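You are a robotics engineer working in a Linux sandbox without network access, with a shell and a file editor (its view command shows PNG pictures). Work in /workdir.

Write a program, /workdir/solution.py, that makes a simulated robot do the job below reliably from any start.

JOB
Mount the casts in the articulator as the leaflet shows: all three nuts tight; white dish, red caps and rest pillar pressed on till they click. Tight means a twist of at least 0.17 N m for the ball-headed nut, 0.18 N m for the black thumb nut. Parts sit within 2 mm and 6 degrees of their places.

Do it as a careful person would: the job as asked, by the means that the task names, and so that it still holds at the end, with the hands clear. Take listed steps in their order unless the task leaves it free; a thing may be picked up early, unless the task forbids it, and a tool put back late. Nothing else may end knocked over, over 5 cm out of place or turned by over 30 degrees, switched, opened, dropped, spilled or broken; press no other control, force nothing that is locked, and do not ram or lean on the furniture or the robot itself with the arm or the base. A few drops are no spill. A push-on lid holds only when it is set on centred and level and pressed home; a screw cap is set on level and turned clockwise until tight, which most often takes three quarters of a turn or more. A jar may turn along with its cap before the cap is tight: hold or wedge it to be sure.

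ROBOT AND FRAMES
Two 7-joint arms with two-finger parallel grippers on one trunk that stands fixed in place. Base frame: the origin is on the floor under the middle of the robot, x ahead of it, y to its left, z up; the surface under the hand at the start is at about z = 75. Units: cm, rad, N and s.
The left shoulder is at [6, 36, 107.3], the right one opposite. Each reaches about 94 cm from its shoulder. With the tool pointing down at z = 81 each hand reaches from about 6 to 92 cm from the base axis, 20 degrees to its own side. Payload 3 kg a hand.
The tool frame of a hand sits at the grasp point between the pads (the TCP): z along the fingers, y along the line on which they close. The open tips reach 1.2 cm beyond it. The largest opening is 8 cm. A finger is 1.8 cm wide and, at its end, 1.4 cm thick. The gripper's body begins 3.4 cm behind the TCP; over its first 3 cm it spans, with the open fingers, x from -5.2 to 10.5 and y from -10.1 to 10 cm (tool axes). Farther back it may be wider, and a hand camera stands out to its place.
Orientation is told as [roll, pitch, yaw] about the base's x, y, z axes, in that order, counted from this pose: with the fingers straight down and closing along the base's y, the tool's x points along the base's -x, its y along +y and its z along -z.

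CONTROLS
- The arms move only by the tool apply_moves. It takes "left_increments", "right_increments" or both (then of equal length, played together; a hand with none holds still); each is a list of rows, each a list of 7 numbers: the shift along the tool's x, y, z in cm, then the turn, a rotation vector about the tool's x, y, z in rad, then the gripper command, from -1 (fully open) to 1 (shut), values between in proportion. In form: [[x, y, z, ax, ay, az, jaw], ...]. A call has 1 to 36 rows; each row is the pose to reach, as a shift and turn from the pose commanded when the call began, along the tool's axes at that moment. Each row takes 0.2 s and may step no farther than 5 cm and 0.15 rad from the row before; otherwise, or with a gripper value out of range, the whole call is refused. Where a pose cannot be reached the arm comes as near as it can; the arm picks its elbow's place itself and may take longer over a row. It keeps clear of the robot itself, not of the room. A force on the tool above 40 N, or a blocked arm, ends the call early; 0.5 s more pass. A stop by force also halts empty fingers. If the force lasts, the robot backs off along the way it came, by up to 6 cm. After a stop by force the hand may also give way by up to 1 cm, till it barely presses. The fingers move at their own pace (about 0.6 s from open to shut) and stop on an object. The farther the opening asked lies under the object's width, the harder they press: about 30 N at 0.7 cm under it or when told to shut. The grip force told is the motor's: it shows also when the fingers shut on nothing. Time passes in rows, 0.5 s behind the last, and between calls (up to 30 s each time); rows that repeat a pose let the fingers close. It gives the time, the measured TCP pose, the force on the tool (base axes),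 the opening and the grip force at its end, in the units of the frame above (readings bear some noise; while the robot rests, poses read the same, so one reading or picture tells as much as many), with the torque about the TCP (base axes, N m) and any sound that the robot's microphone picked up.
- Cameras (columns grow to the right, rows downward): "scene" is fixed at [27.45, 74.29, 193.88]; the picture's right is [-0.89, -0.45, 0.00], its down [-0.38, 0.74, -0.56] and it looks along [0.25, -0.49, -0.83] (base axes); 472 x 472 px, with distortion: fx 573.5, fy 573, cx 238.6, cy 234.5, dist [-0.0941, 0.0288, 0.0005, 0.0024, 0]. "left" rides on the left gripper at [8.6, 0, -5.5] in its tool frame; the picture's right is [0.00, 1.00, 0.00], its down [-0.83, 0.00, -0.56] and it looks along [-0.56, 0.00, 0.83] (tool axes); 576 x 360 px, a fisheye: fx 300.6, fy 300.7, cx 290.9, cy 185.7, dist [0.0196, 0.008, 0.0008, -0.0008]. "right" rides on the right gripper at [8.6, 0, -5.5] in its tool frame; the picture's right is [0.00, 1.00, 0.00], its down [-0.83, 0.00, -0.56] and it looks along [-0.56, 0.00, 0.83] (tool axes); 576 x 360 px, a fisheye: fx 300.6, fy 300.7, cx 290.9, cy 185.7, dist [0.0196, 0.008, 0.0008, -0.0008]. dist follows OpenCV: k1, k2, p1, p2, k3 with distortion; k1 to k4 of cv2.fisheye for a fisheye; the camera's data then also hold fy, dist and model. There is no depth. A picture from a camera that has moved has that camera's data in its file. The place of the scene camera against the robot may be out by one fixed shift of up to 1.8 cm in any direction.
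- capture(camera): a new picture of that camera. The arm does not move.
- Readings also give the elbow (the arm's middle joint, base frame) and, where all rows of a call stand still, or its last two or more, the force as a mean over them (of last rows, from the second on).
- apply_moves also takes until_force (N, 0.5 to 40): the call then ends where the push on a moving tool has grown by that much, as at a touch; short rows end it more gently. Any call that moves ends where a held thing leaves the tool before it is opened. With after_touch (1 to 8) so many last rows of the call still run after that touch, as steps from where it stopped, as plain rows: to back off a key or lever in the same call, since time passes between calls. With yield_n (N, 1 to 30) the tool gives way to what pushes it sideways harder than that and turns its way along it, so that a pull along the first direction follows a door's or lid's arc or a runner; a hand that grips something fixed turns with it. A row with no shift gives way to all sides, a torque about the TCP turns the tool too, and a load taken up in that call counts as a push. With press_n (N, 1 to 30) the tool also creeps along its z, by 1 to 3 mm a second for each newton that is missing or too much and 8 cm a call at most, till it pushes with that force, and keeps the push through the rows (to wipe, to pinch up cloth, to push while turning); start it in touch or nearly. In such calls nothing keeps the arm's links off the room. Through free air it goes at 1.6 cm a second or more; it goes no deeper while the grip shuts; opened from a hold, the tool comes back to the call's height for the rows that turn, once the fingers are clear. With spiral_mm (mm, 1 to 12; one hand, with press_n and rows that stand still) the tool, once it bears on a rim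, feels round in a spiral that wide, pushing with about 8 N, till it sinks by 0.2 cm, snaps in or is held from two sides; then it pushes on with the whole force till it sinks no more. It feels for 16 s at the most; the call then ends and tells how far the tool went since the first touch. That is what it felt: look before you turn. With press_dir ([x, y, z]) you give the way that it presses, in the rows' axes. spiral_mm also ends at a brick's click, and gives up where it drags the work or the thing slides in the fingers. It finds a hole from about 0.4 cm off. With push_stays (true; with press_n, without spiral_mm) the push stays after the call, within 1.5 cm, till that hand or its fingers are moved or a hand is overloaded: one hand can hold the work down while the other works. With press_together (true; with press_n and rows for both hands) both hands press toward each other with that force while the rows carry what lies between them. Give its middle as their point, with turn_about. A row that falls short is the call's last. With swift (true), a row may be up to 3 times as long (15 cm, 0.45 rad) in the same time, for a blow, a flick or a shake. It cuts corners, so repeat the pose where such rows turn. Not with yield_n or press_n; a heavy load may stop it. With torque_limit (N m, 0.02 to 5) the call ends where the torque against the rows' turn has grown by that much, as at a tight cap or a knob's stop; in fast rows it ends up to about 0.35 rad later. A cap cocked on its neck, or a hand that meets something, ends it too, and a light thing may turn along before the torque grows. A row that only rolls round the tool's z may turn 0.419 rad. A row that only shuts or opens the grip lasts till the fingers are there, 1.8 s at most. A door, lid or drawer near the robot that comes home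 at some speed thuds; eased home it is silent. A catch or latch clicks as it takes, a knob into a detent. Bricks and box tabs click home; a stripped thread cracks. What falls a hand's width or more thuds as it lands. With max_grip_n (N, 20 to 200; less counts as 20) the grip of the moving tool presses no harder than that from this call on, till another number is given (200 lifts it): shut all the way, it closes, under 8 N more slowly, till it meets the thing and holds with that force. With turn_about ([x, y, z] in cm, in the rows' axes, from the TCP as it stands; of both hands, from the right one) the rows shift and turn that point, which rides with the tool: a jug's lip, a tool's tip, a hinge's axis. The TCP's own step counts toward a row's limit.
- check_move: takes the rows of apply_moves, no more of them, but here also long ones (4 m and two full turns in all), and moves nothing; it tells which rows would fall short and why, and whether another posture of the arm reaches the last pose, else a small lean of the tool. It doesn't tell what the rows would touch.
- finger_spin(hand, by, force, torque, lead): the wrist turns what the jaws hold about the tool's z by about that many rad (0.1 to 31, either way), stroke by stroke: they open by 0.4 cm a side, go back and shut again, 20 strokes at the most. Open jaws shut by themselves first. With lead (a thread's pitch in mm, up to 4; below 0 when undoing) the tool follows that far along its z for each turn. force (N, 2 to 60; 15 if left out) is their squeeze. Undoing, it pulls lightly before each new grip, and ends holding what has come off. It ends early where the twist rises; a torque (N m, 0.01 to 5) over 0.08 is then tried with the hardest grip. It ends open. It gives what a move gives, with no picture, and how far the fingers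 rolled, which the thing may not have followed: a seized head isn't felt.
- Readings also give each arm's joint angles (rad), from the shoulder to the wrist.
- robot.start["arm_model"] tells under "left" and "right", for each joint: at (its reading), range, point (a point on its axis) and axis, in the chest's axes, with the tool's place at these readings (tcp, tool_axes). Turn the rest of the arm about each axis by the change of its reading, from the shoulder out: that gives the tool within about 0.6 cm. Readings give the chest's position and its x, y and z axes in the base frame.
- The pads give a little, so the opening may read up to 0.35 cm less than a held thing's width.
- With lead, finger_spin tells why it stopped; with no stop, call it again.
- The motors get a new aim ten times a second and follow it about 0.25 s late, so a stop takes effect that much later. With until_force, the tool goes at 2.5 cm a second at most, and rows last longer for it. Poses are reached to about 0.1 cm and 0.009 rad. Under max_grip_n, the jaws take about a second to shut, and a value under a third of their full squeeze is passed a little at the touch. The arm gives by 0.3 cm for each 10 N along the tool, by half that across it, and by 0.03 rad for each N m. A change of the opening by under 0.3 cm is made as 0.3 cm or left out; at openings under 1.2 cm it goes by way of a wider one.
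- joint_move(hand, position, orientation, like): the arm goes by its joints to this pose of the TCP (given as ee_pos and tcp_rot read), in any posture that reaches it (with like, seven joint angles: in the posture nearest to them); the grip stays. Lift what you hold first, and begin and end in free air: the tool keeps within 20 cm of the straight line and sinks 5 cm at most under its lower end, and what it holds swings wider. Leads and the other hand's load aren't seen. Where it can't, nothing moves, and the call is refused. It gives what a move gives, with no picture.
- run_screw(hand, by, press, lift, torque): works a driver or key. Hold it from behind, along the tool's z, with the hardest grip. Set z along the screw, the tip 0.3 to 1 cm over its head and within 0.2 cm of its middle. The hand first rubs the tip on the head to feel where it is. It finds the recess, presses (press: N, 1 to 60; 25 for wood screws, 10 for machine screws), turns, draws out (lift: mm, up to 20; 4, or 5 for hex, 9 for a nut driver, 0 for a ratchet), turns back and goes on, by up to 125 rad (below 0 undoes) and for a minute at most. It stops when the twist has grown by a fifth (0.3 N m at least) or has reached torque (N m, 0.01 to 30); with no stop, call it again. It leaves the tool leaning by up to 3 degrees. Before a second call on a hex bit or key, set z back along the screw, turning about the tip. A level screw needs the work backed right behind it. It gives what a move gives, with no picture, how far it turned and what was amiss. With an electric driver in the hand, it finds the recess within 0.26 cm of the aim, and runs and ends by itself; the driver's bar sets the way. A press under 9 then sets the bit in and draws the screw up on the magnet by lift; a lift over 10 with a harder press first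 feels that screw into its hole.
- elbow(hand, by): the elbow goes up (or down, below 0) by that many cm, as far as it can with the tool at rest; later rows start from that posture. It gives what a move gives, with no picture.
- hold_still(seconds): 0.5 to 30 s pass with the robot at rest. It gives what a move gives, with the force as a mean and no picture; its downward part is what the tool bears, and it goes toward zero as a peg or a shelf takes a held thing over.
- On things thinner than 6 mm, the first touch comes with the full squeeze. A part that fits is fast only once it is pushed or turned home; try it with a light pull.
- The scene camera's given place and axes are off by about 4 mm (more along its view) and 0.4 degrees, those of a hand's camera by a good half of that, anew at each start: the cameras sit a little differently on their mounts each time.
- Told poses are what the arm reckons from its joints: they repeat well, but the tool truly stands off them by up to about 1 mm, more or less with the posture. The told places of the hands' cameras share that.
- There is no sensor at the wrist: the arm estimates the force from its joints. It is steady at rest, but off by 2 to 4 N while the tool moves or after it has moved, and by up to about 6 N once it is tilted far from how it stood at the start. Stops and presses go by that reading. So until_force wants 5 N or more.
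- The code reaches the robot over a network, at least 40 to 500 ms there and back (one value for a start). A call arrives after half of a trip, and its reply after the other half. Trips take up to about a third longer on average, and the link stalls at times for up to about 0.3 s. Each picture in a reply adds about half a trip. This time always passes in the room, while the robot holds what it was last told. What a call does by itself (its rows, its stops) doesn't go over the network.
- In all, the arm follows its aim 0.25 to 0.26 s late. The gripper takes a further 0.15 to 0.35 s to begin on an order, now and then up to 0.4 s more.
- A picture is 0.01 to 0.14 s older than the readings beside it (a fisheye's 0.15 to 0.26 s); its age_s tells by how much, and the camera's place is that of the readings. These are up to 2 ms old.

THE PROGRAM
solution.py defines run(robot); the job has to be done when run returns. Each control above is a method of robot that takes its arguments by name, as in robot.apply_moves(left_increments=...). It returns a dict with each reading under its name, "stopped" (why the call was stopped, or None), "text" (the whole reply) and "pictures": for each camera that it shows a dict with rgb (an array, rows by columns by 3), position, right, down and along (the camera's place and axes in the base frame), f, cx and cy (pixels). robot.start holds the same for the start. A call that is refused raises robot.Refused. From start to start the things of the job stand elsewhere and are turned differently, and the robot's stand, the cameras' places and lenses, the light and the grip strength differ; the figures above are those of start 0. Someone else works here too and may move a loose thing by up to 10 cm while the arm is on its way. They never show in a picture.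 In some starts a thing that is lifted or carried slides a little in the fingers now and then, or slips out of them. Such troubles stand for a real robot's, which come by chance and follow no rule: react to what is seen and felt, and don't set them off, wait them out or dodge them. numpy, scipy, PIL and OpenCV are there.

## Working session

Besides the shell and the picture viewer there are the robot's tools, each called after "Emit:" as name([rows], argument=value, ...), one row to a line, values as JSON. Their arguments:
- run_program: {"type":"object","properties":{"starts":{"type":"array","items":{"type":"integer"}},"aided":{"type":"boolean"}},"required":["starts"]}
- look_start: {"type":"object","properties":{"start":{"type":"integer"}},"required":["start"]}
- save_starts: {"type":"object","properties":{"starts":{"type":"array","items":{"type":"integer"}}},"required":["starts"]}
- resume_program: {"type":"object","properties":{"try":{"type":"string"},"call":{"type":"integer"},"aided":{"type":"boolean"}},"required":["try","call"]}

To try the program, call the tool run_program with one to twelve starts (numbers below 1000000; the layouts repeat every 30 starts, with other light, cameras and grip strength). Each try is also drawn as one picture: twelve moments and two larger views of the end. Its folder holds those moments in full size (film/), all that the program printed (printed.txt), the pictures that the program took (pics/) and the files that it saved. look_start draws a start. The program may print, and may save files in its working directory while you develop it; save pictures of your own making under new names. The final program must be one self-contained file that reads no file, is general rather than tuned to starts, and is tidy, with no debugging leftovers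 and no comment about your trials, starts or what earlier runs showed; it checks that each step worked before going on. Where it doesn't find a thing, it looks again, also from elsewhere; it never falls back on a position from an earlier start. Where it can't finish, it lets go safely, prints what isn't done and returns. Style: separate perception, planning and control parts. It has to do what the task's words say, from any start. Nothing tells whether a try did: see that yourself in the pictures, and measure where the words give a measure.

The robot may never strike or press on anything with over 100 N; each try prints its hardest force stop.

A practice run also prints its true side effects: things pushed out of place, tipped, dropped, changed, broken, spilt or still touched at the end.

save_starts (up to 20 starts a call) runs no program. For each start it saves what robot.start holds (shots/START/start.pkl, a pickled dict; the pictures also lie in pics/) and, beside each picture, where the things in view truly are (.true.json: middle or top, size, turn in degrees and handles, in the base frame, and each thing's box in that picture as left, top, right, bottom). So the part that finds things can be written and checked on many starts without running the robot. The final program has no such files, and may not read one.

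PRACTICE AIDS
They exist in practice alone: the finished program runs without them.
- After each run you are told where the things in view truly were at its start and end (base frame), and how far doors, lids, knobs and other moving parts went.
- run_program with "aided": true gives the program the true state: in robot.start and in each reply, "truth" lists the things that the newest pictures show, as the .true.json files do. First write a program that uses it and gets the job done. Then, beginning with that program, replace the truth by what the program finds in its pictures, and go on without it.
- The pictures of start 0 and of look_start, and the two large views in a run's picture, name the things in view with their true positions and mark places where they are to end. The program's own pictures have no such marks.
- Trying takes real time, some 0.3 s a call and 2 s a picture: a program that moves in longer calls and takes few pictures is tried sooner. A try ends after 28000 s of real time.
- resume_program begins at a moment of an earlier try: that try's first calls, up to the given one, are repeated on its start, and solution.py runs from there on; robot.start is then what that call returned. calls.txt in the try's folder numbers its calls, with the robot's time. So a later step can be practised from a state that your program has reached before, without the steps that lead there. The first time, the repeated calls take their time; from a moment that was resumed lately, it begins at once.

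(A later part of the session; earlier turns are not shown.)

```bash
cd /workdir; cat src/00_head.py src/10_geometry.py src/20_parts.py
```

```text
"""Mounts two dental casts in an articulator, in the twelve steps of its leaflet."""

import copy
import itertools
from contextlib import suppress
from dataclasses import dataclass, field, replace
from functools import cached_property, lru_cache

import cv2
import numpy as np
from scipy import ndimage
from scipy.interpolate import CubicSpline
from scipy.linalg import block_diag
from scipy.spatial import ConvexHull, KDTree
from scipy.spatial.transform import Rotation


# =============================================================================
# Geometry. Lengths are in cm; a pose is a 4 x 4 matrix.
# =============================================================================

UP = np.array([0.0, 0.0, 1.0])
DOWN = np.diag([-1.0, 1.0, -1.0])       # tool axes with the fingers straight down
DEG = np.pi / 180


def unit(v):
    v = np.asarray(v, float)
    return v / (np.linalg.norm(v, axis=-1, keepdims=True) + 1e-12)


def turn(vector):
    return Rotation.from_rotvec(np.asarray(vector, float)).as_matrix()


def turn_of(matrix):
    return Rotation.from_matrix(matrix[:3, :3]).as_rotvec()


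def about_z(angle):
    c, s = np.cos(angle), np.sin(angle)
    return np.array([[c, -s, 0], [s, c, 0], [0, 0, 1.0]])


def about_y(angle):
    c, s = np.cos(angle), np.sin(angle)
    return np.array([[c, 0, s], [0, 1.0, 0], [-s, 0, c]])


def pose_at(position, axes=None):
    pose = np.eye(4)
    pose[:3, 3] = position
    if axes is not None:
        pose[:3, :3] = axes
    return pose


def inverse(pose):
    return pose_at(-pose[:3, :3].T @ pose[:3, 3], pose[:3, :3].T)


def apply(pose, points):
    return np.asarray(points, float) @ pose[:3, :3].T + pose[:3, 3]


def shifted(pose, shift):
    return pose_at(pose[:3, 3] + shift, pose[:3, :3])


def turned_about(pose, axes, point):
    """The pose after the rotation `axes` about a point of the room."""
    return pose_at(point + axes @ (pose[:3, 3] - point), axes @ pose[:3, :3])


def turn_between(a, b):
    """The shortest rotation that takes direction a to direction b."""
    axis = np.cross(a, b)
    sine = np.linalg.norm(axis)
    if sine < 1e-9:
        return np.eye(3) if np.dot(a, b) > 0 else turn(np.pi * unit(np.cross(a, [0.6, 0.7, 0.1])))
    return turn(axis / sine * np.arctan2(sine, np.dot(a, b)))


def wrap(angle, period=2 * np.pi):
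    return (angle + period / 2) % period - period / 2


def yaw_of(pose):
    return np.arctan2(pose[1, 0] - pose[0, 1], pose[0, 0] + pose[1, 1])


def tilt_of(pose):
    return np.arccos(np.clip(pose[2, 2], -1, 1))


def gap_between(a, b):
    """Distance and angle between two poses."""
    return np.linalg.norm(a[:3, 3] - b[:3, 3]), np.linalg.norm(turn_of(a[:3, :3].T @ b[:3, :3]))


def blend(a, b, share):
    spin = turn_of(a[:3, :3].T @ b[:3, :3])
    return pose_at(a[:3, 3] + share * (b[:3, 3] - a[:3, 3]), a[:3, :3] @ turn(share * spin))


def tool_pose(position, yaw=0.0, pitch=0.0):
    """A tool that points down; with a pitch above 0 its camera side is raised."""
    return pose_at(position, about_z(yaw) @ about_y(pitch) @ DOWN)


def rectangle(half_x, half_y, x=0.0, y=0.0):
    return np.array([[-1, -1], [1, -1], [1, 1], [-1, 1]]) * [half_x, half_y] + [x, y]


def circle(radius, x=0.0, y=0.0, sides=24):
    angle = np.arange(sides) * 2 * np.pi / sides
    return radius * np.stack([np.cos(angle), np.sin(angle)], 1) + [x, y]


def mirrored(half):
    """A whole outline from its half at x > 0."""
    half = np.asarray(half, float)
    return np.vstack([half, half[::-1] * [-1, 1]])


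def at_height(outline, z):
    return np.column_stack([outline, np.full(len(outline), z)])


class Solids:
    """A union of convex bodies, each given by its corner points."""

    def __init__(self, bodies):
        planes = [np.unique(ConvexHull(b).equations.round(5), axis=0) for b in bodies]
        self.planes = np.vstack(planes).astype(np.float32)
        self.first = np.cumsum([0] + [len(p) for p in planes[:-1]])

    def _heights(self, points):
        return np.asarray(points, np.float32) @ self.planes[:, :3].T + self.planes[:, 3]

    def distance(self, points):
        """Never more than the true distance of each point; below 0 inside."""
        return np.maximum.reduceat(self._heights(points), self.first, axis=1).min(1)

    def hide(self, points, eye, shrink=0.02):
        """Which of the points a body hides from the eye."""
        near, far = self._heights(points) + shrink, self._heights(eye) + shrink
        with np.errstate(divide='ignore', invalid='ignore'):
            cut = near / (near - far)
        enter = np.maximum.reduceat(np.where(near > 0, np.where(far > 0, 2, cut), 0), self.first, axis=1)
        leave = np.minimum.reduceat(np.where((near <= 0) & (far > 0), cut, 1), self.first, axis=1)
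        return (enter < leave).any(1)


class Shape:
    """A part's form: convex bodies, their colours, and sample points on the edges that a picture shows of it."""

    def __init__(self, spacing=0.2):
        self.spacing, self.paint = spacing, ()
        self.bodies, self.paints, self.flanks, self.balls = [], [], [], []
        self.points, self.tangents = np.zeros((0, 3)), np.zeros((0, 3))
        self.faces = np.zeros((0, 2, 3))    # normals on both sides of an edge that shows only as an outline; else zero

    def painted(self, *colours):
        """Sets the colours of the bodies that follow; none for a surface that mirrors the room."""
        self.paint = colours
        return self

    def _sample(self, points, tangents, faces=0.0):
        self.points = np.vstack([self.points, points])
        self.tangents = np.vstack([self.tangents, unit(np.broadcast_to(tangents, np.shape(points)))])
        self.faces = np.vstack([self.faces, np.broadcast_to(faces, (len(points), 2, 3))])

    def _steps(self, length, margin=0.0):
        count = max(1, int((length - 2 * margin) / self.spacing + 0.377))
        return (margin + (np.arange(count) + 0.5) / count * (length - 2 * margin)) / length

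    def line(self, a, b):
        a, b = np.asarray(a, float), np.asarray(b, float)
        length = np.linalg.norm(b - a)
        self._sample(a + self._steps(length, min(0.06, length / 4))[:, None] * (b - a), b - a)
        return self

    def loop(self, outline, z):
        corners = at_height(outline, z)
        for a, b in zip(corners, np.roll(corners, -1, 0)):
            self.line(a, b)
        return self

    def curve(self, outline, z):
        corners = at_height(outline, z)
        self._sample(corners[1:-1], corners[2:] - corners[:-2])
        return self

    def ring(self, radius, z, x=0.0, y=0.0, faint=None):
        """A round edge. For a faint one, give how far the normals of the faces below and above it point upward."""
        angle = 2 * np.pi * self._steps(2 * np.pi * radius)
        out = np.stack([np.cos(angle), np.sin(angle), 0 * angle], 1)
        faces = np.stack([np.cos(rise) * out + np.sin(rise) * UP for rise in faint], 1) if faint else 0.0
        self._sample(radius * out + [x, y, z], np.cross(UP, out), faces)
        return self

    def body(self, outline, low, high, top=None):
        self.bodies.append(np.vstack([at_height(outline, low), at_height(outline if top is None else top, high)]))
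        self.paints.append(self.paint)
        return self

    def prism(self, outline, low, high, top=None):
        """A convex body with all its edges; `top` is the upper outline where it tapers."""
        top = outline if top is None else top
        for a, b in zip(at_height(outline, low), at_height(top, high)):
            self.line(a, b)
        return self.body(outline, low, high, top).loop(outline, low).loop(top, high)

    def round(self, radius, low, high, x=0.0, y=0.0, top=None, rims=(True, True)):
        """A cylinder or, with the upper radius `top`, a cone."""
        top = radius if top is None else top
        for drawn, r, z in zip(rims, (radius, top), (low, high)):
            if drawn:
                self.ring(r, z, x, y)
        for share in self._steps(high - low, min(0.05, (high - low) / 4)):
            self.flanks.append([x, y, low + share * (high - low), radius + share * (top - radius),
                                (top - radius) / (high - low)])
        return self.body(circle(radius, x, y), low, high, circle(top, x, y))

    def ball(self, radius, z):
        self.balls.append((np.array([0, 0, z]), radius))
        rings = [at_height(circle(radius * np.cos(a), sides=10), z + radius * np.sin(a))
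                 for a in np.radians([-75, -45, -15, 15, 45, 75])]
        self.bodies.append(np.vstack(rings))
        self.paints.append(self.paint)
        return self

    def add(self, other, pose):
        """Takes in another shape that stands upright at this pose."""
        self._sample(apply(pose, other.points), other.tangents @ pose[:3, :3].T, other.faces @ pose[:3, :3].T)
        self.bodies += [apply(pose, body) for body in other.bodies]
        self.paints += other.paints
        self.flanks += [[*apply(pose, flank[:3]), *flank[3:]] for flank in other.flanks]
        self.balls += [(apply(pose, centre), radius) for centre, radius in other.balls]
        return self

    @cached_property
    def solids(self):
        return Solids(self.bodies)

    @cached_property
    def corners(self):
        return np.vstack(self.bodies)

    @cached_property
    def middle(self):
        return (self.corners.min(0) + self.corners.max(0)) / 2

    @cached_property
    def radius(self):
        return np.linalg.norm(self.corners - self.middle, axis=1).max()

    @cached_property
    def filling(self):
        """Points spread evenly through the bodies."""
        low, high = self.corners.min(0), self.corners.max(0)
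        points = np.random.default_rng(0).uniform(low, high, (6000, 3))
        return points[self.solids.distance(points) < 0]

    @cached_property
    def skin(self):
        """Points on the surface, about 0.4 cm apart."""
        low, high = self.corners.min(0) + 0.01, self.corners.max(0) - 0.01
        grid = np.stack(np.meshgrid(*(np.linspace(a, b, int((b - a) / 0.1) + 2) for a, b in zip(low, high))), -1).reshape(-1, 3)
        depth = np.concatenate([self.solids.distance(chunk) for chunk in np.array_split(grid, len(grid) // 20000 + 1)])
        shallow = (depth < 0) & (depth > -0.11)
        points = np.vstack([self.corners, grid[shallow][np.argsort(-depth[shallow])]])
        return points[np.unique(np.floor(points / 0.45), axis=0, return_index=True)[1]]

    @cached_property
    def centroid(self):
        hulls = [ConvexHull(body) for body in self.bodies]
        return np.average([hull.points[hull.vertices].mean(0) for hull in hulls], 0, [hull.volume for hull in hulls])

    def edges_from(self, eye):
        """Points and tangents of all sharp edges and of the round bodies' outlines as seen from the eye."""
        shows = np.einsum('nfk,nk->nf', self.faces, eye - self.points).prod(1) <= 0
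        points, tangents = [self.points[shows]], [self.tangents[shows]]
        if self.flanks:
            x, y, z, radius, slope = np.array(self.flanks).T
            bearing = np.arctan2(eye[1] - y, eye[0] - x)
            cosine = (radius + slope * (eye[2] - z)) / (np.hypot(eye[0] - x, eye[1] - y) + 1e-9)
            real = np.abs(cosine) < 0.98
            for side in (-1, 1):
                angle = bearing + side * np.arccos(np.clip(cosine, -1, 1))
                c, s = np.cos(angle), np.sin(angle)
                points.append(np.stack([x + radius * c, y + radius * s, z], 1)[real])
                tangents.append(unit(np.stack([slope * c, slope * s, 1 + 0 * c], 1))[real])
        for centre, radius in self.balls:
            view, share = unit(eye - centre), radius / np.linalg.norm(eye - centre)
            out = at_height(circle(1.0, sides=20), 0) @ turn_between(UP, view).T
            points.append(centre + radius * (share * view + np.sqrt(1 - share ** 2) * out))
            tangents.append(np.cross(view, out))
        return np.vstack(points), np.vstack(tangents)


# =============================================================================
# The parts. Each has its origin in the middle of its underside, as mounted:
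# z up, y toward the articulator's hinge.
# =============================================================================

HINGE_X, HINGE_Y, NOSE_Y = 4.6, 5.6, -6.2
PALE = ('white', 'metal')
CAST_BASE = mirrored([(0.6, -3.15), (1.6, -2.75), (2.52, -1.72), (2.9, -0.15), (2.9, 2.2), (2.5, 2.55)])
ARCH = [(0.0, -1.82), (0.85, -1.56), (1.48, -0.93), (1.89, -0.12), (2.12, 0.75), (2.23, 1.64), (2.26, 2.54)]


def arch(offset, count):
    """Points of the dental arch's middle line, moved outward by the offset."""
    knots = np.vstack([np.array(ARCH[:0:-1]) * [-1, 1], ARCH])
    line = CubicSpline(np.linspace(0, 1, len(knots)), knots)
    share = np.linspace(0, 1, count)
    return line(share) + offset * unit(line(share, 1))[:, ::-1] * [1, -1]


def with_arch(shape, inner, outer, low, high):
    inside, outside = arch(inner, 9), arch(outer, 9)
    for k in range(8):
        shape.body(np.vstack([inside[k:k + 2], outside[k:k + 2]]), low, high)
    return shape


def with_key(shape, low, half=0.7):
    return shape.prism(rectangle(half, half), low, low + 0.62, rectangle(0.54, 0.54))


def lower_frame():
    half = [(1.8, -7.78), (3.3, -1.0), (3.3, 3.92), (5.8, 3.92), (6.22, 4.1), (6.4, 4.52), (6.4, 6.71),
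            (6.22, 7.13), (5.8, 7.31)]
    shape = Shape().painted('dark').loop(mirrored(half), 0.3).loop(mirrored(half), 1.55)
    shape.body(mirrored(half[:3]), 0.0, 1.55).body(mirrored(half[3:]), 0.0, 1.55)
    for x in (-HINGE_X, HINGE_X):
        shape.prism(rectangle(1.2, 1.2, x, HINGE_Y), 1.55, 3.1).loop(rectangle(0.62, 0.62, x, HINGE_Y), 3.1)
    shape.painted().prism(rectangle(0.65, 0.65), 1.55, 2.22, rectangle(0.545, 0.545))
    return shape.round(0.42, 1.55, 2.22, 0, NOSE_Y)


def dish():
    return Shape(0.12).painted(*PALE).round(1.4, 0, 1.4).ring(1.24, 1.4).ring(0.45, 0)


def post():
    shape = Shape().prism(rectangle(0.5, 0.5), 0, 1.45).prism(rectangle(0.8, 0.8), 1.45, 6.9)
    return shape.painted(*PALE).body(rectangle(0.8, 0.8), 6.85, 6.9).round(0.38, 6.9, 8.6)


def post_ends():
    return Shape(0.1).prism(rectangle(0.5, 0.5), 0, 1.45).body(rectangle(0.8, 0.8), 1.45, 6.9).round(0.38, 6.9, 8.6)


def brace():
    shape = Shape().painted('dark').prism(rectangle(5.83, 1.0), 0, 0.78)
    return shape.ring(0.545, 0.78, HINGE_X).ring(0.545, 0.78, -HINGE_X)


def ball_nut():
    shape = Shape(0.12).painted('brass').round(1.23, 0, 1.02).ring(0.42, 0)
    return shape.painted().round(0.29, 1.02, 2.0, rims=(True, False)).ball(0.526, 2.357)


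def plate(colour):
    return with_key(Shape().painted(colour).round(2.6, 0, 1.0), 1.0)


def yellow_cast():
    shape = Shape().painted('yellow').round(2.5, 0.0, 1.27, rims=(True, False)).prism(CAST_BASE, 1.27, 2.11)
    return with_arch(shape, -0.5, 0.5, 2.11, 3.7)


def wax_bite():
    shape = with_arch(Shape().painted('red'), -0.683, 0.683, 0.0, 1.1)
    for side in (-1, 1):
        wall = arch(side * 0.683, 49)
        shape.curve(wall, 0.0).curve(wall, 1.1).curve(arch(side * 0.477, 49), 1.1)
        for end in wall[[0, -1]]:
            shape.line([*end, 0.0], [*end, 1.1])
    return shape


def blue_cast():
    shape = with_arch(Shape().painted('teal'), -0.5, 0.5, 0.0, 1.58).prism(CAST_BASE, 1.58, 2.43)
    return with_key(shape.painted(*PALE).round(2.5, 2.43, 3.75), 3.75, 0.72)


def upper_frame():
    half = [(1.51, -7.4), (1.51, 4.27), (5.9, 4.27), (5.9, 6.9)]
    shape = Shape().painted(*PALE).loop(mirrored(half), 0.0).loop(mirrored(half), 1.0).loop(rectangle(0.75, 0.75), 1.0)
    shape.body(mirrored(half[:2]), 0.0, 1.0).body(mirrored(half[2:]), 0.0, 1.0).painted()
    for x in (-HINGE_X, HINGE_X):
        shape.round(0.845, 1.0, 1.45, x, HINGE_Y).ring(0.6, 1.45, x, HINGE_Y)
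    return shape.round(0.8, 1.0, 2.0, 0, NOSE_Y).ring(0.37, 2.0, 0, NOSE_Y).round(0.4, 1.0, 1.66, 0, HINGE_Y)


def pin():
    return Shape(0.15).round(0.33, 0, 11.1, rims=(False, False)).painted('dark').round(0.68, 11.1, 12.5)


def thumb_nut():
    return Shape(0.12).painted('dark').round(1.475, 0, 1.28).ring(0.31, 1.28)


def cap():
    shape = Shape(0.12).painted('red').round(1.12, 0, 1.09, rims=(True, False)).ring(0.88, 0)
    return shape.round(1.12, 1.09, 1.4, top=0.91, rims=(False, True)).ring(1.12, 1.09, faint=(0, 0.6))


def pillar():
    shape = Shape(0.12).painted(*PALE, 'mirror').round(0.69, 0, 2.98, rims=(True, False)).ring(0.53, 0)
    shape.painted('dark').round(0.735, 2.98, 3.55, rims=(True, False)).ring(0.735, 3.55, faint=(0, 0.64))
    return shape.round(0.735, 3.55, 3.88, top=0.49, rims=(False, False)).ring(0.49, 3.88, faint=(0.64, np.pi / 2))


@dataclass(frozen=True)
class Grip:
    """Where the pads may hold a part: the point between them, and the ways they close (none: all round)."""
    point: tuple
    width: float
    bearings: tuple = ()


TILT_STEP = 2.5 * DEG
TILTS = np.arange(144) * TILT_STEP


@dataclass(frozen=True, eq=False)
class Kind:
    name: str
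    shape: Shape
    colours: tuple              # by which it is looked for
    grips: tuple
    symmetry: int = 1           # equal positions in a turn about z; 0 for a round part
    reversible: bool = False    # fits either way up
    slender: bool = False       # comes in a holder
    stands: bool = True         # whether it can be left upright on the desk
    squeeze: float = 200.0      # the hardest grip that it is given
    hollow: float = 0.0         # radius of a hollow in its underside, where only that tells which way up it lies
    ends: Shape = None          # the edges that tell its two ends apart, where these look much alike
    polished: bool = False      # its flanks mirror the desk while it stands, and show its colours when it lies

    def laid(self, tilt, bearing):
        """The part's pose on the level z = 0, tilted about the line on which pads of this bearing close."""
        axes = about_y(tilt) @ about_z(-np.pi / 2 - bearing)
        points = self.shape.corners @ axes.T
        return pose_at(-np.append((axes @ self.shape.middle)[:2], points[:, 2].min()), axes)

    @lru_cache(None)
    def settling(self, bearing):
        """For each of the TILTS, the number of the tilt at which the part comes to rest when let go; -1 if in doubt."""
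        heights = [apply(self.laid(tilt, bearing), self.shape.centroid)[2] for tilt in TILTS]
        numbers = np.arange(len(TILTS))
        ends = (numbers + np.argmin([np.roll(heights, 1), heights, np.roll(heights, -1)], 0) - 1) % len(TILTS)
        for _ in range(7):
            ends = ends[ends]
        firm = (np.roll(ends, 4) == numbers) & (np.roll(ends, -4) == numbers)
        return np.where(firm[ends] | (ends == 0), ends, -1)

    @cached_property
    def rests(self):
        """The poses in which the part lies stable, the upright one first."""
        bearing = (self.grips[0].bearings or (0.0,))[0]
        limit = 91 if self.reversible else 360 if self.symmetry == 1 else 181
        return [self.laid(TILTS[k], bearing) for k in np.unique(self.settling(bearing)) if k >= 0 and TILTS[k] < limit * DEG]


ACROSS, LENGTHWISE = (0.0, np.pi), (np.pi / 2, -np.pi / 2)

LOWER = Kind('lower frame', lower_frame(), ('dark',), (Grip((0, 1.6, 1.0), 6.6, ACROSS),))
DISH = Kind('white dish', dish(), PALE, tuple(Grip((0, 0, z), 2.8) for z in (0.8, 1.05, 0.4)), 0)
POST = Kind('post', post(), PALE, tuple(Grip((0, 0, z), 1.6, ACROSS + LENGTHWISE) for z in (6.0, 4.3, 2.4)), 4,
            slender=True, ends=post_ends(), polished=True)
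BRACE = Kind('brace', brace(), ('dark',), (Grip((0, 0, 0.4), 2.0, LENGTHWISE),), 2, reversible=True)
NUT = Kind('ball-headed nut', ball_nut(), ('brass',), (Grip((0, 0, 0.55), 2.46), Grip((0, 0, 0.8), 2.46)), 0)
BLUE_PLATE = Kind('blue plate', plate('blue'), ('blue',), (Grip((0, 0, 0.55), 5.2),), 4)
YELLOW_CAST = Kind('yellow cast', yellow_cast(), ('yellow',), (Grip((0, 0.7, 1.7), 5.8, ACROSS),))
WAX = Kind('wax bite', wax_bite(), ('red',), (Grip((0, 1.4, 0.6), 5.8, ACROSS),), squeeze=20.0)
BLUE_CAST = Kind('blue cast', blue_cast(), PALE, (Grip((0, 0.7, 2.1), 5.8, ACROSS), Grip((0, 0, 3.2), 5.0)))
ORANGE_PLATE = Kind('orange plate', plate('orange').painted().round(0.29, 1.62, 2.85), ('orange',),
                    (Grip((0, 0, 0.55), 5.2),), 4)
UPPER = Kind('upper frame', upper_frame(), PALE, (Grip((0, 1.9, 0.55), 3.0, ACROSS),))
PIN = Kind('pin', pin(), ('dark',), (Grip((0, 0, 11.8), 1.36), *(Grip((0, 0, z), 0.66) for z in (7.5, 4.0))), 0,
           slender=True, stands=False)
THUMB_NUT = Kind('thumb nut', thumb_nut(), ('dark',), (Grip((0, 0, 0.7), 2.95), Grip((0, 0, 0.95), 2.95)), 0, reversible=True)
CAP = Kind('red cap', cap(), ('red',), tuple(Grip((0, 0, z), 2.25) for z in (0.65, 0.9, 0.35)), 0, hollow=0.88)
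PILLAR = Kind('rest pillar', pillar(), PALE + ('dark',), (Grip((0, 0, 2.9), 1.38), Grip((0, 0, 2.2), 1.38)), 0)


@dataclass(frozen=True)
class Step:
    """The mounting of one part."""
    kind: Kind
    place: tuple            # of its origin, in the lower frame's axes
    entry: float            # how far over that place it meets its seat
    seat: Kind = LOWER      # the part that guides it
    clicks: bool = False
    twist: float = 0.0      # N m from which it is tight, if it is screwed down


SIDES = (-HINGE_X, HINGE_X)
LEAFLET = (
    Step(DISH, (0, NOSE_Y, 1.6), 0.7, clicks=True),
    *(Step(POST, (x, HINGE_Y, 1.7), 1.5) for x in SIDES),
    Step(BRACE, (0, HINGE_Y, 8.58), 1.75),
    *(Step(NUT, (x, HINGE_Y, 9.38), 0.87, POST, twist=0.17) for x in SIDES),
    Step(BLUE_PLATE, (0, 0, 1.6), 0.7),
    Step(YELLOW_CAST, (0, 0, 2.6), 0.62, BLUE_PLATE),
    Step(WAX, (0, -0.5, 5.87), 0.55, YELLOW_CAST),
    Step(BLUE_CAST, (0, 0, 6.53), 0.6, WAX),
    Step(ORANGE_PLATE, (0, 0, 10.25), 0.7, BLUE_CAST),
    Step(UPPER, (0, 0, 11.3), 2.0),
    Step(PIN, (0, NOSE_Y, 2.82), 10.6, UPPER),
    Step(THUMB_NUT, (0, 0, 12.32), 0.63, UPPER, twist=0.18),
    *(Step(CAP, (x, HINGE_Y, 12.33), 0.55, UPPER, clicks=True) for x in SIDES),
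    Step(PILLAR, (0, HINGE_Y, 12.32), 0.75, UPPER, clicks=True),
)


# The robot's hand, in the tool's axes.

FINGERTIP = 1.2         # how far the fingers reach beyond the TCP
PALM_ROWS = 12          # rows of a hand camera's picture that its own palm fills


def finger_bodies(opening):
    """The fingers as convex bodies."""
    bodies = []
    for side in (-1, 1):
        def band(inner, outer, half_x):
            return rectangle(half_x, (outer - inner) / 2, 0, side * (opening + inner + outer) / 2)
        pad, wrist = band(0, 1.5, 0.9), band(1.2, 3.2, 1.1)
        for (lower, low), (upper, high) in (((pad, 1.22), (pad, -0.55)), ((band(0.8, 1.6, 0.92), -0.3), (wrist, -2.3)),
                                            ((wrist, -2.3), (wrist, -3.6))):
            bodies.append(np.vstack([at_height(lower, low), at_height(upper, high)]))
    return bodies


@lru_cache(16)
def finger_marks(opening):
    """Those edges of the pads that the hand's own camera sees well."""
    shape = Shape(0.1).body(rectangle(0.1, 0.1), -9.0, -8.9)
    x, near, far = 0.735, -0.566, 1.14
    for a, b in (((x, 0.1, near), (x, 1.076, near)), ((x, 0.1, far), (x, 1.566, far)), ((x, 1.076, near), (x, 1.076, far)),
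                 ((-x, 0.1, near), (-x, 0.876, near)), ((x, 1.566, far), (x, 1.566, 0)),
                 ((-x, -0.02, near), (-x, -0.02, 0.034)), ((-x, -0.02, far), (-x, -0.02, 0.64)),
                 ((-x, -0.02, far), (-0.25, -0.02, far)), ((0.25, -0.02, far), (x, -0.02, far))):
        for side in (-1, 1):
            shape.line(*((np.array(p) + [0, opening / 2, 0]) * [1, side, 1] for p in (a, b)))
    return shape
```

```bash
cd /workdir; cat src/50_kinematics.py src/55_plan.py
```

```text
# =============================================================================
# Planning: what an arm reaches, and where its hand has room
# =============================================================================

class Kinematics:
    """An arm's joints, and the elbow-up posture in which it reaches a pose."""

    FLANGE, WRIST_OFFSET = 21.0, 8.8    # from the TCP back to the wrist's level, and from there aside to the wrist
    UPPER_ARM, FOREARM = 32.7, 39.3
    FOREARM_KINK = 0.21                 # between the line from elbow to wrist and the axis of the forearm's roll
    STRETCH = (22.5, 70.3)              # usable distances from shoulder to wrist

    def __init__(self, start, name):
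        model = start['arm_model'][name]
        chest = pose_at(start['chest position'], np.array(start['chest axes']).T)
        self.side = 1 if name == 'left' else -1
        self.home = np.array(model['at'])
        self.limits = np.array(model['range'])
        self.pivots = apply(chest, model['point'])
        self.axes = unit(np.array(model['axis']) @ chest[:3, :3].T)
        self.tool = chest @ pose_at(model['tcp'], Rotation.from_matrix(np.array(model['tool_axes']).T).as_matrix())
        self.shoulder = self.pivots[0]

    def forward(self, joints):
        """The tool's pose, and a point and the direction of each joint's axis."""
        spins = turn(self.axes * (joints - self.home)[:, None])
        axes, shift = np.eye(3), np.zeros(3)
        pivots, directions = np.empty((7, 3)), np.empty((7, 3))
        for k in range(7):
            pivots[k], directions[k] = axes @ self.pivots[k] + shift, axes @ self.axes[k]
            axes = axes @ spins[k]
            shift = pivots[k] - axes @ self.pivots[k]
        return pose_at(shift, axes) @ self.tool, pivots, directions

    def estimate(self, tools):
        """For many poses at once: about how far the arm stretches, how its last joint turns and how its wrist bends."""
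        along = tools[..., :3, 2]
        behind = tools[..., :3, 3] - self.FLANGE * along - self.shoulder
        outward = unit(behind * [1, 1, 0])
        forearm = outward - 0.4 * UP
        aside = unit(forearm - (forearm * along).sum(-1, keepdims=True) * along)
        twist = self.side * np.arctan2(-(aside * tools[..., :3, 1]).sum(-1), -(aside * tools[..., :3, 0]).sum(-1))
        middle, wrist = self.limits[6].mean(), behind - self.WRIST_OFFSET * aside
        stretch = np.linalg.norm(wrist, axis=-1)
        cosine = (self.FOREARM ** 2 + stretch ** 2 - self.UPPER_ARM ** 2) / (2 * self.FOREARM * stretch)
        dip = np.arccos(cosine.clip(-1, 1)) - np.arcsin(wrist[..., 2] / stretch) + self.FOREARM_KINK
        return stretch, middle + wrap(twist - middle), np.arctan2(-along[..., 2], (along * outward).sum(-1)) - dip

    def strain(self, tools):
        """How awkward each pose is for the arm; infinite where it is out of reach. A straight wrist may flip over."""
        stretch, twist, bend = self.estimate(tools)
        spare = np.minimum(twist - self.limits[6, 0], self.limits[6, 1] - twist)
        strain = ((np.maximum(stretch - 65, 0) / 3) ** 2 + (np.maximum(28 - stretch, 0) / 4) ** 2
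                  + (np.maximum(0.25 - bend, 0) / 0.18) ** 2 + np.maximum(0.8 - spare, 0))
        reached = ((stretch > self.STRETCH[0] - 3) & (stretch < self.STRETCH[1]) & (spare > 0.15)
                   & (self.side * tools[..., 1, 3] > -21))
        return np.where(reached, strain, np.inf)

    def eased(self, pose, least_bend):
        """The pose, tipped where the wrist would be too straight, and shifted where the arm would be overstretched or cramped."""
        outward = unit((apply(pose, [0, 0, -self.FLANGE]) - self.shoulder) * [1, 1, 0])
        tip = max(least_bend - self.estimate(pose)[2], 0) * np.cross(UP, outward)
        pose = turned_about(pose, turn(0.7 * tip), pose[:3, 3])
        stretch = self.estimate(pose)[0]
        return shifted(pose, (np.clip(stretch, *self.STRETCH) - stretch) * outward)

    def _error(self, joints, pose):
        """How far the tool is from the pose, and how each joint moves it."""
        tool, pivots, directions = self.forward(joints)
        error = np.concatenate([(pose[:3, 3] - tool[:3, 3]) / 40, turn_of(pose[:3, :3] @ tool[:3, :3].T)])
        return error, np.hstack([np.cross(directions, tool[:3, 3] - pivots) / 40, directions]).T

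    def drift(self, joints, poses):
        """The joint angles through which the arm goes when it follows the poses: it moves its joints as little as it can."""
        path, last = [joints], self.forward(joints)[0]
        for pose in poses:
            distance, angle = gap_between(last, pose)
            count = int(max(distance / 3, angle / 0.15)) + 1
            for k in range(count):
                error, jacobian = self._error(path[-1], blend(last, pose, (k + 1) / count))
                path.append(path[-1] + jacobian.T @ np.linalg.solve(jacobian @ jacobian.T + 1e-4 * np.eye(6), error))
            last = pose

    def swing(self, joints, way, count):
        """Postures, a small step apart, in which the elbow swings round one way while the tool stays where it is."""
        pose, path, direction = self.forward(joints)[0], [joints], None
        for _ in range(count):
            error, jacobian = self._error(path[-1], pose)
            free = np.linalg.svd(jacobian)[2][-1]
            direction = free * np.sign(way * free[2] if direction is None else free @ direction)
            path.append(path[-1] + 0.15 * direction + np.linalg.pinv(jacobian) @ error)
        return path[1:]

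    def posture(self, pose):
        """Joint angles for the pose, well inside their ranges and with the elbow up, or None."""
        behind = apply(pose, [0, 0, -self.FLANGE]) - self.shoulder
        joints = np.array([-self.side * np.arctan2(behind[1], behind[0]), 0.4, 0.0, 2.0, 0.0, 0.7, self.estimate(pose)[1]])
        stiffness = np.diag([1e-4, 1e-4, 2e-2, 1e-4, 2e-3, 1e-4, 1e-4])
        for _ in range(40):
            error, jacobian = self._error(joints, pose)
            if np.linalg.norm(error) < 3e-3:
                return joints
            step = np.linalg.solve(jacobian.T @ jacobian + stiffness, jacobian.T @ error)
            joints += step * min(1.0, 0.6 / np.abs(step).max())
            joints = np.clip(joints, np.maximum(self.limits[:, 0] + 0.1, [-9, -9, -0.5, 0.7, -1.6, -9, -9]),
                             np.minimum(self.limits[:, 1] - [0.1, 0.1, 0.1, 0.03, 0.1, 0.1, 0.1], [9, 9, 0.5, 9, 1.6, 9, 9]))
        return None


@lru_cache(64)
def hand_model(opening):
    """The fingers and the rest of the hand as solids, and points on both with the room that each needs."""
    def box(x, y, z):
        return np.array(list(itertools.product(x, y, z)))
    fingers = finger_bodies(opening)
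    rest = [box((-2.3, 2.3), (-10.1, 10.1), (-3.5, -10)), box((-5.2, -2), (-1.8, 1.8), (-4.3, -8.2)),
            np.vstack([box((7.8, 10.6), (-2, 2), (-4.9, -8.5)), box((2, 3), (-2, 2), (-8, -11))]),
            np.vstack([at_height(circle(radius, sides=8), z) for radius, z in ((4.8, -10), (7.0, -15), (7.0, -28))])]
    points = np.vstack([body + share * (np.roll(body, 1, 0) - body) for body in fingers + rest for share in (0, 0.5)])
    return Solids(fingers), Solids(rest), points, np.where(points[:, 2] > -3.4, 0.125, 0.45)


class Obstacles:
    """The desk, and points on everything that stands on it, each with the room to be left round it."""

    def __init__(self, desk, clouds):
        self.desk = desk
        self.points = np.vstack([np.zeros((0, 3))] + [points for points, _ in clouds])
        self.slack = np.concatenate([[]] + [np.full(len(points), slack) for points, slack in clouds])

    def admit(self, tool, opening, margin=0.0, load=None):
        """Whether the hand, and the shape that it holds at a pose in the tool's axes, touch nothing."""
        fingers, rest, points, room = hand_model(round(float(opening), 1))
        if (self.desk.furniture.distance(apply(tool, points)) - room).min() < margin:
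            return False
        local = apply(inverse(tool), self.points)
        near = (np.abs(local[:, :2]).max(1) < 12.5 + margin) & (local[:, 2] < 2 + margin)
        low = near & (np.abs(local[:, 0]) < 2 + margin)
        high = near & (local[:, 2] < margin - 2)
        if low.any() and (fingers.distance(local[low]) - self.slack[low]).min() < margin:
            return False
        if high.any() and (rest.distance(local[high]) - self.slack[high]).min() < margin + 0.3:
            return False
        return load is None or self.admit_part(load[0], tool @ load[1], margin)

    def admit_part(self, shape, pose, margin):
        if self.desk.furniture.distance(apply(pose, shape.corners)).min() < margin:
            return False
        local = apply(inverse(pose), self.points)
        near = np.linalg.norm(local - shape.middle, axis=1) < shape.radius + margin + 1
        return not near.any() or (shape.solids.distance(local[near]) - self.slack[near]).min() > margin

    def admit_descent(self, tool, opening):
        """Whether the hand can come down to the pose, and leave it upward."""
        return all(self.admit(raised(tool, lift), opening) for lift in (0, 1.3, 2.6, 4, 6))

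    def admit_arm(self, kinematics, tool):
        """Whether the arm reaches the pose with its elbow and wrist clear of the wall."""
        joints = kinematics.posture(tool)
        return joints is not None and kinematics.forward(joints)[1][3:6, 1].min() > self.desk.right + 10

    def off_wall(self, tool):
        """The pose, moved away from the wall where the hand would come too near to it."""
        lowest = apply(tool, hand_model(8.0)[2])[:, 1].min()
        return shifted(tool, [0, max(0.0, self.desk.right + 2.5 - lowest), 0])

    def trouble(self, kinematics, path):
        """How near a path of joint angles comes to the wall, the trunk and the joints' ends, and how askew it ends."""
        pivots = np.array([kinematics.forward(joints)[1] for joints in path])
        elbow, wrist = pivots[:, 3], pivots[:, 5]
        wall = np.maximum(self.desk.right + np.maximum(15.5 - elbow[:, 1], 10 - wrist[:, 1]), 0)
        trunk = np.maximum(26 - np.hypot(elbow[:, 0], elbow[:, 1]), 0)
        spare = np.minimum(path - kinematics.limits[:, 0], kinematics.limits[:, 1] - path)[:, [0, 1, 2, 4, 5, 6]].min(1)
        reach = unit(wrist[-1] - kinematics.shoulder)
        upper_arm = elbow[-1] - kinematics.shoulder
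        askew = np.arctan2(upper_arm @ unit(np.cross(UP, reach)), upper_arm @ unit(UP - reach[2] * reach))
        return (2 * wall.max() + 0.5 * trunk.max() + 10 * max(0.2 - spare.min(), 0) + (askew / 0.4) ** 2
                + max(abs(path[-1, 2]) - 0.8, 0))


def better_posture(kinematics, joints, poses, obstacles):
    """Postures through which the elbow should swing before the arm follows the poses; none if all is well."""
    best = (obstacles.trouble(kinematics, kinematics.drift(joints, poses)[1:]) - 1.2, [])
    for way in (-1, 1) if best[0] > 0 else ():
        swing = kinematics.swing(joints, way, 24)
        for k in range(1, len(swing), 2):
            path = np.vstack([swing[1:k + 1], kinematics.drift(swing[k], poses)])
            trouble = obstacles.trouble(kinematics, path) + 0.02 * k
            if trouble < best[0]:
                best = (trouble, swing[k::-4][::-1])
            elif trouble > best[0] + 6:
                break
    return best[1]


def raised(tool, lift):
    """The tool moved upward within the plane of its pads."""
    return shifted(tool, lift * unit(UP - tool[2, 1] * tool[:3, 1]))


def sweep_to(kinematics, start, twist, goal):
    """Poses on the straight way from the start, with the last joint at `twist`, to the goal, turning as that joint can."""
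    spin = yaw_of(goal[:3, :3] @ start[:3, :3].T)
    wanted = kinematics.side * (kinematics.estimate(goal)[1] - twist)
    spin += 2 * np.pi * np.round((wanted - spin) / (2 * np.pi))
    unspun = pose_at(goal[:3, 3], about_z(-spin) @ goal[:3, :3])
    distance, lean = gap_between(start, unspun)
    shares = np.linspace(0, 1, int(max(distance / 2.5, (abs(spin) + lean) / 0.13)) + 2)
    return [pose_at(pose[:3, 3], about_z(share * spin) @ pose[:3, :3])
            for share, pose in zip(shares, (blend(start, unspun, share) for share in shares))]


def route(kinematics, start, twist, goal, obstacles, opening, load=None):
    """That way, led round the wall and over the obstacles; a load is carried lower than an empty hand."""
    poses = sweep_to(kinematics, start, twist, goal)
    least_bend = min(0.2, *kinematics.estimate(np.array([start, goal]))[2])
    poses[1:-1] = [obstacles.off_wall(kinematics.eased(pose, least_bend)) for pose in poses[1:-1]]

    def lift_at(pose):
        inland = min(np.linalg.norm((pose - end)[:2, 3]) for end in (start, goal))
        depths = {0.0, min(inland // 1.5 * 0.75, 1.5 if load else 3.0)}
        return next((lift for lift in range(36)
                     if all(obstacles.admit(shifted(pose, UP * (lift - depth)), opening, 0.7, load) for depth in depths)), 0)
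    lifts = [lift_at(pose) for pose in poses]
    heights = ndimage.maximum_filter1d([pose[2, 3] + lift if lift else 0.0 for pose, lift in zip(poses, lifts)], 3)
    heights = np.minimum(np.maximum.accumulate(heights), np.maximum.accumulate(heights[::-1])[::-1])
    return [shifted(pose, UP * max(0, z - pose[2, 3])) for pose, z in zip(poses, heights)] + [goal]


# =============================================================================
# Planning: grasps, and the moves that bring a part to its place
# =============================================================================

HOLDER = Shape().body(rectangle(1.1, 1.1), 0, 2.8)
RELEASE_SPARE = 0.9         # how far the fingers open to let go
PRESS_GIVE = 0.25           # how far a part may slide up between the pads while it is pressed home
FIRST_TURN = 3.5            # rad by which a nut is turned before it is let go for the first time
EASY = 7.0                  # a way that costs more is worth a stop on the table


def obstacles_of(scene, without=None):
    clouds = [(apply(part.pose, part.kind.shape.skin), 0.4 if part in scene.loose else 0.08) for part in scene.others(without)]
    return Obstacles(scene.desk, clouds + [(apply(pose, HOLDER.skin), 0.1) for pose in scene.holders])


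@dataclass
class Grasps:
    """Many grasps of one kind of part: the tool's poses in the part's axes, how they come about, how poor each hold is."""
    tools: np.ndarray
    widths: np.ndarray
    pitches: np.ndarray
    bearings: np.ndarray
    costs: np.ndarray


PAD_POINTS = ((0, 0.3), (0, 0.6), (0, 0.8), (0, 0.92), (0.3, 0.7), (-0.3, 0.7), (0.5, 0.92), (-0.5, 0.92))
PITCHES = np.arange(-24, 24) * 7.5 * DEG
YAWS = np.arange(24) * 15 * DEG


@lru_cache(None)
def grasps_of(kind):
    rows = []
    for rank, grip in enumerate(kind.grips):
        for pitch, (x, z) in itertools.product(PITCHES, PAD_POINTS):
< truncated lines 269-345 >
... grasps_of(part.kind)
        self.obstacles = obstacles_of(scene, without=part)
        self.known = {}

    def pick_costs(self, arm):
        tools = self.part.pose @ self.grasps.tools
        costs = self.grasps.costs + effort(arm, tools) + 0.3 * arm.parked
        for name, axes in self.shunned:
            costs += 4.0 * (name == arm.name) * (np.abs(np.einsum('nij,ij->nj', tools[:, :3, :3], axes)).min(1) > 0.95)
        return costs

    def feasible(self, arm, tool, opening):
        key = (arm.name, round(opening, 1), tool[:3].round(2).tobytes())
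            self.known[key] = self.obstacles.admit_descent(tool, opening) and self.obstacles.admit_arm(arm.kinematics, tool)

    def pick_opening(self, arm, number):
        """The widest opening with which this grasp can be taken, or None."""
        key = (arm.name, number)
            grasp, width = self.grasps.tools[number], self.grasps.widths[number]
            openings, tool = [min(8.0, width + spare) for spare in (1.8, 1.2, 0.7)], self.part.pose @ grasp
            good = self.feasible(arm, tool, openings[-1]) and fits_in_hand(self.kind, grasp, width)
            self.known[key] = next(o for o in openings if self.feasible(arm, tool, o)) if good else None

    def move_for(self, arm, number, target, settled=None):
        grasp, width, opening = self.grasps.tools[number], self.grasps.widths[number], self.pick_opening(arm, number)
        if opening and self.feasible(arm, target @ grasp, min(8.0, width + RELEASE_SPARE)):
            return Move(arm, grasp, width, opening, target, settled)
        return None

    def cheapest_first(self, costs, limit=np.inf):
        """Goes through the arms' tables of costs together, and yields an arm and a place in its table."""
        table = np.array(costs)
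        for flat in np.argsort(table, axis=None)[:(table < limit).sum()]:
            k, *index = np.unravel_index(flat, table.shape)
            yield self.arms[k], *index

    def can_pick(self):
        options = self.cheapest_first([self.pick_costs(arm) for arm in self.arms], EASY)
        return any(self.pick_opening(arm, number) for arm, number in options)

    def direct(self, place, screwed=False, limit=np.inf):
        """The easiest move straight to the place. A part that is screwed is held along its axis."""
        goals, costs = equivalents(self.kind, place), []
        numbers = np.flatnonzero(self.grasps.tools[:, 2, 2] < (-0.999 if screwed else -0.55))
        tools = goals[:, None] @ self.grasps.tools[numbers]
        for arm in self.arms:
            if screwed:
                low, high = arm.kinematics.limits[6]
                twist = arm.kinematics.estimate(tools)[1] - arm.side * FIRST_TURN / 2
                turned = 4 * np.maximum(np.abs(twist - (low + high) / 2) - 0.6, 0)
            else:
                turned = 0.8 * (1 + tools[..., :3, 0] @ self.scene.frame.pose[:3, 1])
            costs.append(self.pick_costs(arm)[numbers] + 2 * effort(arm, tools) + turned)
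        moves = (self.move_for(arm, numbers[k], goals[goal]) for arm, goal, k in self.cheapest_first(costs, limit))
        return next(filter(None, moves), None)

    def elsewhere(self, pose):
        """A planner for the part as it would lie at this pose."""
        rest = replace(self.scene, loose=[other for other in self.scene.loose if other is not self.part])
        return Planner(self.arms, rest, Part(self.kind, steadied(self.kind, pose)))

    def stopovers(self, tilt_limit=np.inf, limit=np.inf):
        """Moves to free spots on which the part comes to rest tilted by less than the limit; easy and upright ones first."""
        grasps, kind = self.grasps, self.kind
        pitches = PITCHES[np.abs(PITCHES) < 56 * DEG]
        tilts = np.round((pitches[:, None] - grasps.pitches) / TILT_STEP).astype(int) % len(TILTS)
        rests, risks = np.zeros(tilts.shape), np.zeros(tilts.shape)
        for bearing in np.unique(grasps.bearings):
            same = grasps.bearings == bearing
            rests[:, same], risks[:, same] = (table[tilts[:, same]] for table in outcomes(kind, bearing))
        tipped = np.abs(rests)
        shared = (pitches[:, None] / (25 * DEG)) ** 2 + risks + np.where(tipped < 0.1, 0, 4 + 7 * tipped)
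        shared[tipped >= tilt_limit] = np.inf
        spots, tried = free_spots(self.scene, self.part), set()
        for arm, row, number in self.cheapest_first([self.pick_costs(arm) + shared for arm in self.arms], limit):
            sort = (arm.name, row, tilts[row, number], grasps.costs[number])
            if sort not in tried and self.pick_opening(arm, number):
                tried.add(sort)
                released, settled = (kind.laid(tilt, grasps.bearings[number])
                                     for tilt in (TILTS[tilts[row, number]], rests[row, number]))
                yield from filter(None, (self.move_for(arm, number, spot @ released, spot @ settled)
                                         for spot in self.landings(arm, number, released, settled, *spots)))

    def leads_on(self, move, place):
        """Whether the part is upright after this stop, or an easy move turns it further or takes it to the place."""
        after, tilt = self.elsewhere(move.settled), tilt_of(move.settled)
        if self.kind.stands:
            return tilt < 0.1 or any(after.stopovers(tilt - 0.3, 2.5 + 7 * tilt))
        return place is None or after.direct(place)

    def stopover(self, place=None):
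        """The easiest move to a free spot from which the work on the part can go on; or None."""
        promising = (move for move in itertools.islice(self.stopovers(), 36) if self.leads_on(move, place))
        return next(itertools.chain(promising, self.stopovers(tilt_of(self.part.pose) - 0.3), self.stopovers()), None)

    def landings(self, arm, number, released, settled, spots, spot_costs):
        """The best spots and turns for setting the part down with this grasp."""
        grasp, yaws = self.grasps.tools[number], YAWS[::2]
        costs = spot_costs + 2 * effort(arm, np.array([tool_pose([x, y, MAT_Z + 2]) for x, y in spots]))
        best = np.argsort(costs)[:60:4]
        poses = np.array([pose_at([*spot, self.scene.desk.level(spot)], about_z(yaw)) for spot in spots[best] for yaw in yaws])
        tools = poses @ released @ grasp
        twisting = arm.kinematics.estimate(tools)[1] - arm.kinematics.estimate(self.part.pose @ grasp)[1]
        costs = np.repeat(costs[best], len(yaws)) + effort(arm, tools) + 0.2 * np.abs(twisting)
        if self.kind.symmetry == 1:
            costs += 1 - (poses @ settled)[:, :3, 1] @ self.scene.site[:3, 1]
        if abs(settled[2, 2]) < 0.9:
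            x, y, _ = apply(settled, self.kind.grips[0].point)
            righting = poses @ tool_pose([x, y, 2.0], np.arctan2(settled[1, 2], settled[0, 2]), 45 * DEG)
            opening = min(8.0, self.grasps.widths[number] + 1.2)
            costs += effort(arm, righting) + [6.0 * (not self.obstacles.admit(tool, opening, 0.2)) for tool in righting]
        return poses[np.argsort(costs)[:min(12, np.isfinite(costs).sum())]]

    def toward(self, place, screwed, stops):
        """The next move toward the place, after so many stops on the way; or None."""
        if self.part.in_holder or (stops and not self.kind.stands):
            limit = np.inf
        else:
            limit = EASY * (1 + 0.3 * stops if self.kind.stands else 2.2)
        return self.direct(place, screwed, limit) or self.stopover(place) or self.direct(place, screwed)


@dataclass
class Shove:
    """One arm's shut fingertips come down behind a part and push it along the desk."""
    arm: object
    start: np.ndarray
    end: np.ndarray


def shove_for(arms, scene, part):
    """The easiest push that takes a part which the hands can't get round to where they can; or None."""
    shape, desk = part.kind.shape, scene.desk
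    others, everything = obstacles_of(scene, without=part), obstacles_of(scene)
    centre, options = apply(part.pose, shape.centroid), []
    for bearing in YAWS:
        way = about_z(bearing)[:, 0]
        free = list(itertools.takewhile(lambda s: others.admit_part(shape, shifted(part.pose, s * way + 0.3 * UP), 0.0)
                                        and desk.room(centre + s * way) > shape.radius, range(1, 11)))
        for length, arm, yaw, pitch in itertools.product(free[3::3], arms, bearing + YAWS[::6], (0, 20 * DEG, -20 * DEG)):
            tool = tool_pose([*centre[:2], desk.level(centre) + FINGERTIP + 0.3 + 0.6 * abs(pitch)], yaw, pitch)
            cost = effort(arm, np.array([shifted(tool, -3 * way), shifted(tool, length * way)])).sum() + 0.15 * length
            options += [(cost, arm, tool, bearing, length)] * int(np.isfinite(cost))

    @lru_cache(None)
    def helps(bearing, length):
        return Planner(arms, scene, part).elsewhere(shifted(part.pose, length * about_z(bearing)[:, 0])).can_pick()
    for _, arm, tool, bearing, length in sorted(options, key=lambda option: option[0]):
        way = about_z(bearing)[:, 0]
        behind = (shifted(tool, -s * way) for s in np.arange(1.2, shape.radius + 2.6, 0.25))
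        start = next((pose for pose in behind if everything.admit(pose, 0.0)), None)
        if start is not None and everything.admit_descent(start, 0.0):
            path = [shifted(start, s * way) for s in range(length + 2)]
            if (all(others.admit(pose, 0.0) for pose in path) and others.admit_arm(arm.kinematics, start)
                    and helps(bearing, length)):
                return Shove(arm, start, shifted(start, (length + 0.6) * way))
    return None


def part_that_blocks(arms, scene, part, plan):
    """A loose part without which the plan for this part would succeed, or None."""
    def distance(other):
        return np.linalg.norm(other.middle - [part.middle, scene.frame.middle], axis=1).min() - other.kind.shape.radius
    for other in sorted(scene.loose, key=distance)[:7]:
        without = replace(scene, loose=[each for each in scene.loose if each is not other])
        if other is not part and not other.in_holder and plan(Planner(arms, without, part)):
            return other
    return None


def crowding(parts, pose):
    """Those of the parts that lie too near to a lower frame at this pose."""
    outline = Solids([body * [1, 1, 100] - 50 * UP for body in LOWER.shape.bodies[:2]])
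    return [part for part in parts if outline.distance(apply(inverse(pose) @ part.pose, part.kind.shape.corners)).min() < 2.6]


def choose_site(arms, scene):
    """Where the lower frame should stand for both arms to work on it: where it is, if that will do."""
    desk, now = scene.desk, scene.frame.pose
    xs, ys = np.arange(desk.front + 10, max(now[0, 3], 50), 1.0), np.arange(-16, 17, 1.0)
    yaws = {yaw_of(now), -np.pi / 2} if abs(wrap(yaw_of(now) + np.pi / 2)) < 0.6 else {-np.pi / 2}
    sites = [now] + [pose_at([x, y, TABLE_Z], about_z(yaw)) for x, y, yaw in itertools.product(xs, ys, yaws)]
    probes = [pose_at(place, about_z(np.pi / 2) @ DOWN) for place in ((-HINGE_X, HINGE_Y, 12), (HINGE_X, HINGE_Y, 12), (0, NOSE_Y, 4))]
    costs = sum(arm.kinematics.strain(np.array(sites) @ probe) for arm in arms for probe in probes)
    costs = costs + [0.1 * gap_between(site, now)[0] + 2.0 * (site is not now) for site in sites]
    best = (np.inf, now)
    for k in np.argsort(costs)[:np.isfinite(costs).sum()]:
        if costs[k] >= best[0]:
            break
        outline = apply(sites[k], LOWER.shape.corners[:24])
        if sites[k] is now or (desk.inside_mats(outline).max() < -1.2 and desk.room(outline).min() > 2.5):
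            best = min(best, (costs[k] + 1.5 * len(crowding(scene.loose, sites[k])), sites[k]), key=lambda option: option[0])
    return best[1]


def part_in_the_way(arms, scene):
    """A loose part that lies on the frame's site, or so near that the growing articulator would shut it in; or None."""
    crowded = crowding(scene.loose, scene.site)
    if scene.site is not scene.frame.pose:
        crowded += crowding(scene.loose, scene.frame.pose)
    for part in scene.loose:
        if part not in crowded and np.linalg.norm(part.middle - scene.site[:3, 3]) < 20:
            last = max(k for k, step in enumerate(LEAFLET) if step.kind is part.kind)
            built = [Part(step.kind, pose_at(step.place)) for step in LEAFLET[:last]]
            if not Planner(arms, Scene(scene.desk, Part(LOWER, scene.site), [part], built), part).can_pick():
                crowded.append(part)
    return min((part for part in crowded if not part.in_holder), key=lambda part: -part.kind.shape.radius, default=None)


def sight_lines(arm, point, distance):
    """Tool poses from which the hand's camera sees the point from this distance, and the slant of each sight."""
    poses, slants = [], []
    for yaw, pitch, slant in itertools.product(YAWS, np.array([-30, -15, 0, 15, 30, 45]) * DEG, (-0.2, 0.0, 0.15)):
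        tool = tool_pose([0, 0, 0], yaw, pitch)
        poses.append(shifted(tool, point - apply(tool @ arm.mount, distance * np.array([0, np.sin(slant), np.cos(slant)]))))
        slants.append(slant)
    return np.array(poses), np.array(slants)


def viewpoints(arm, scene, part, last, farther=0.0):
    """Two tool poses that show the part from different sides; the second one is turned much like `last`."""
    shape = part.kind.shape
    point = apply(part.pose, [0, 0, shape.corners[:, 2].max() - 2.5]) if part.in_holder else part.middle
    poses, slants = sight_lines(arm, point, 12.5 + farther + (2.0 if part.in_holder else shape.radius))
    sights = unit((poses @ arm.mount)[:, :3, 3] - point)
    base = 0.6 * effort(arm, poses) + 3 * np.abs(slants) + 30 * (sights[:, 2] - 0.83) ** 2
    twists = arm.kinematics.estimate(poses)[1]
    obstacles, chosen = obstacles_of(scene), []
    screens = [other for other in scene.others(part) if np.linalg.norm(other.middle - point) < 22]
    probes = apply(part.pose, shape.filling[:20])
    for _ in range(2):
        costs = base + 1.5 * np.abs(twists - arm.kinematics.estimate(poses[chosen[-1]] if chosen else last)[1])
        for k in chosen:
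            costs = costs + 15 * np.maximum(0.62 - np.linalg.norm(sights - sights[k], axis=1), 0)
        best = (np.inf, None)
        for k in np.argsort(costs)[:np.isfinite(costs).sum()]:
            if costs[k] >= best[0]:
                break
            if obstacles.admit(poses[k], 8.0, 0.8) and obstacles.admit_arm(arm.kinematics, poses[k]):
                eye = (poses[k] @ arm.mount)[:3, 3]
                hidden = sum(other.kind.shape.solids.hide(apply(inverse(other.pose), probes), apply(inverse(other.pose), eye)).mean()
                             for other in screens)
                best = min(best, (costs[k] + 10 * hidden, k))
        if best[1] is not None:
            chosen.append(best[1])
    return [poses[k] for k in chosen[::-1]]
```

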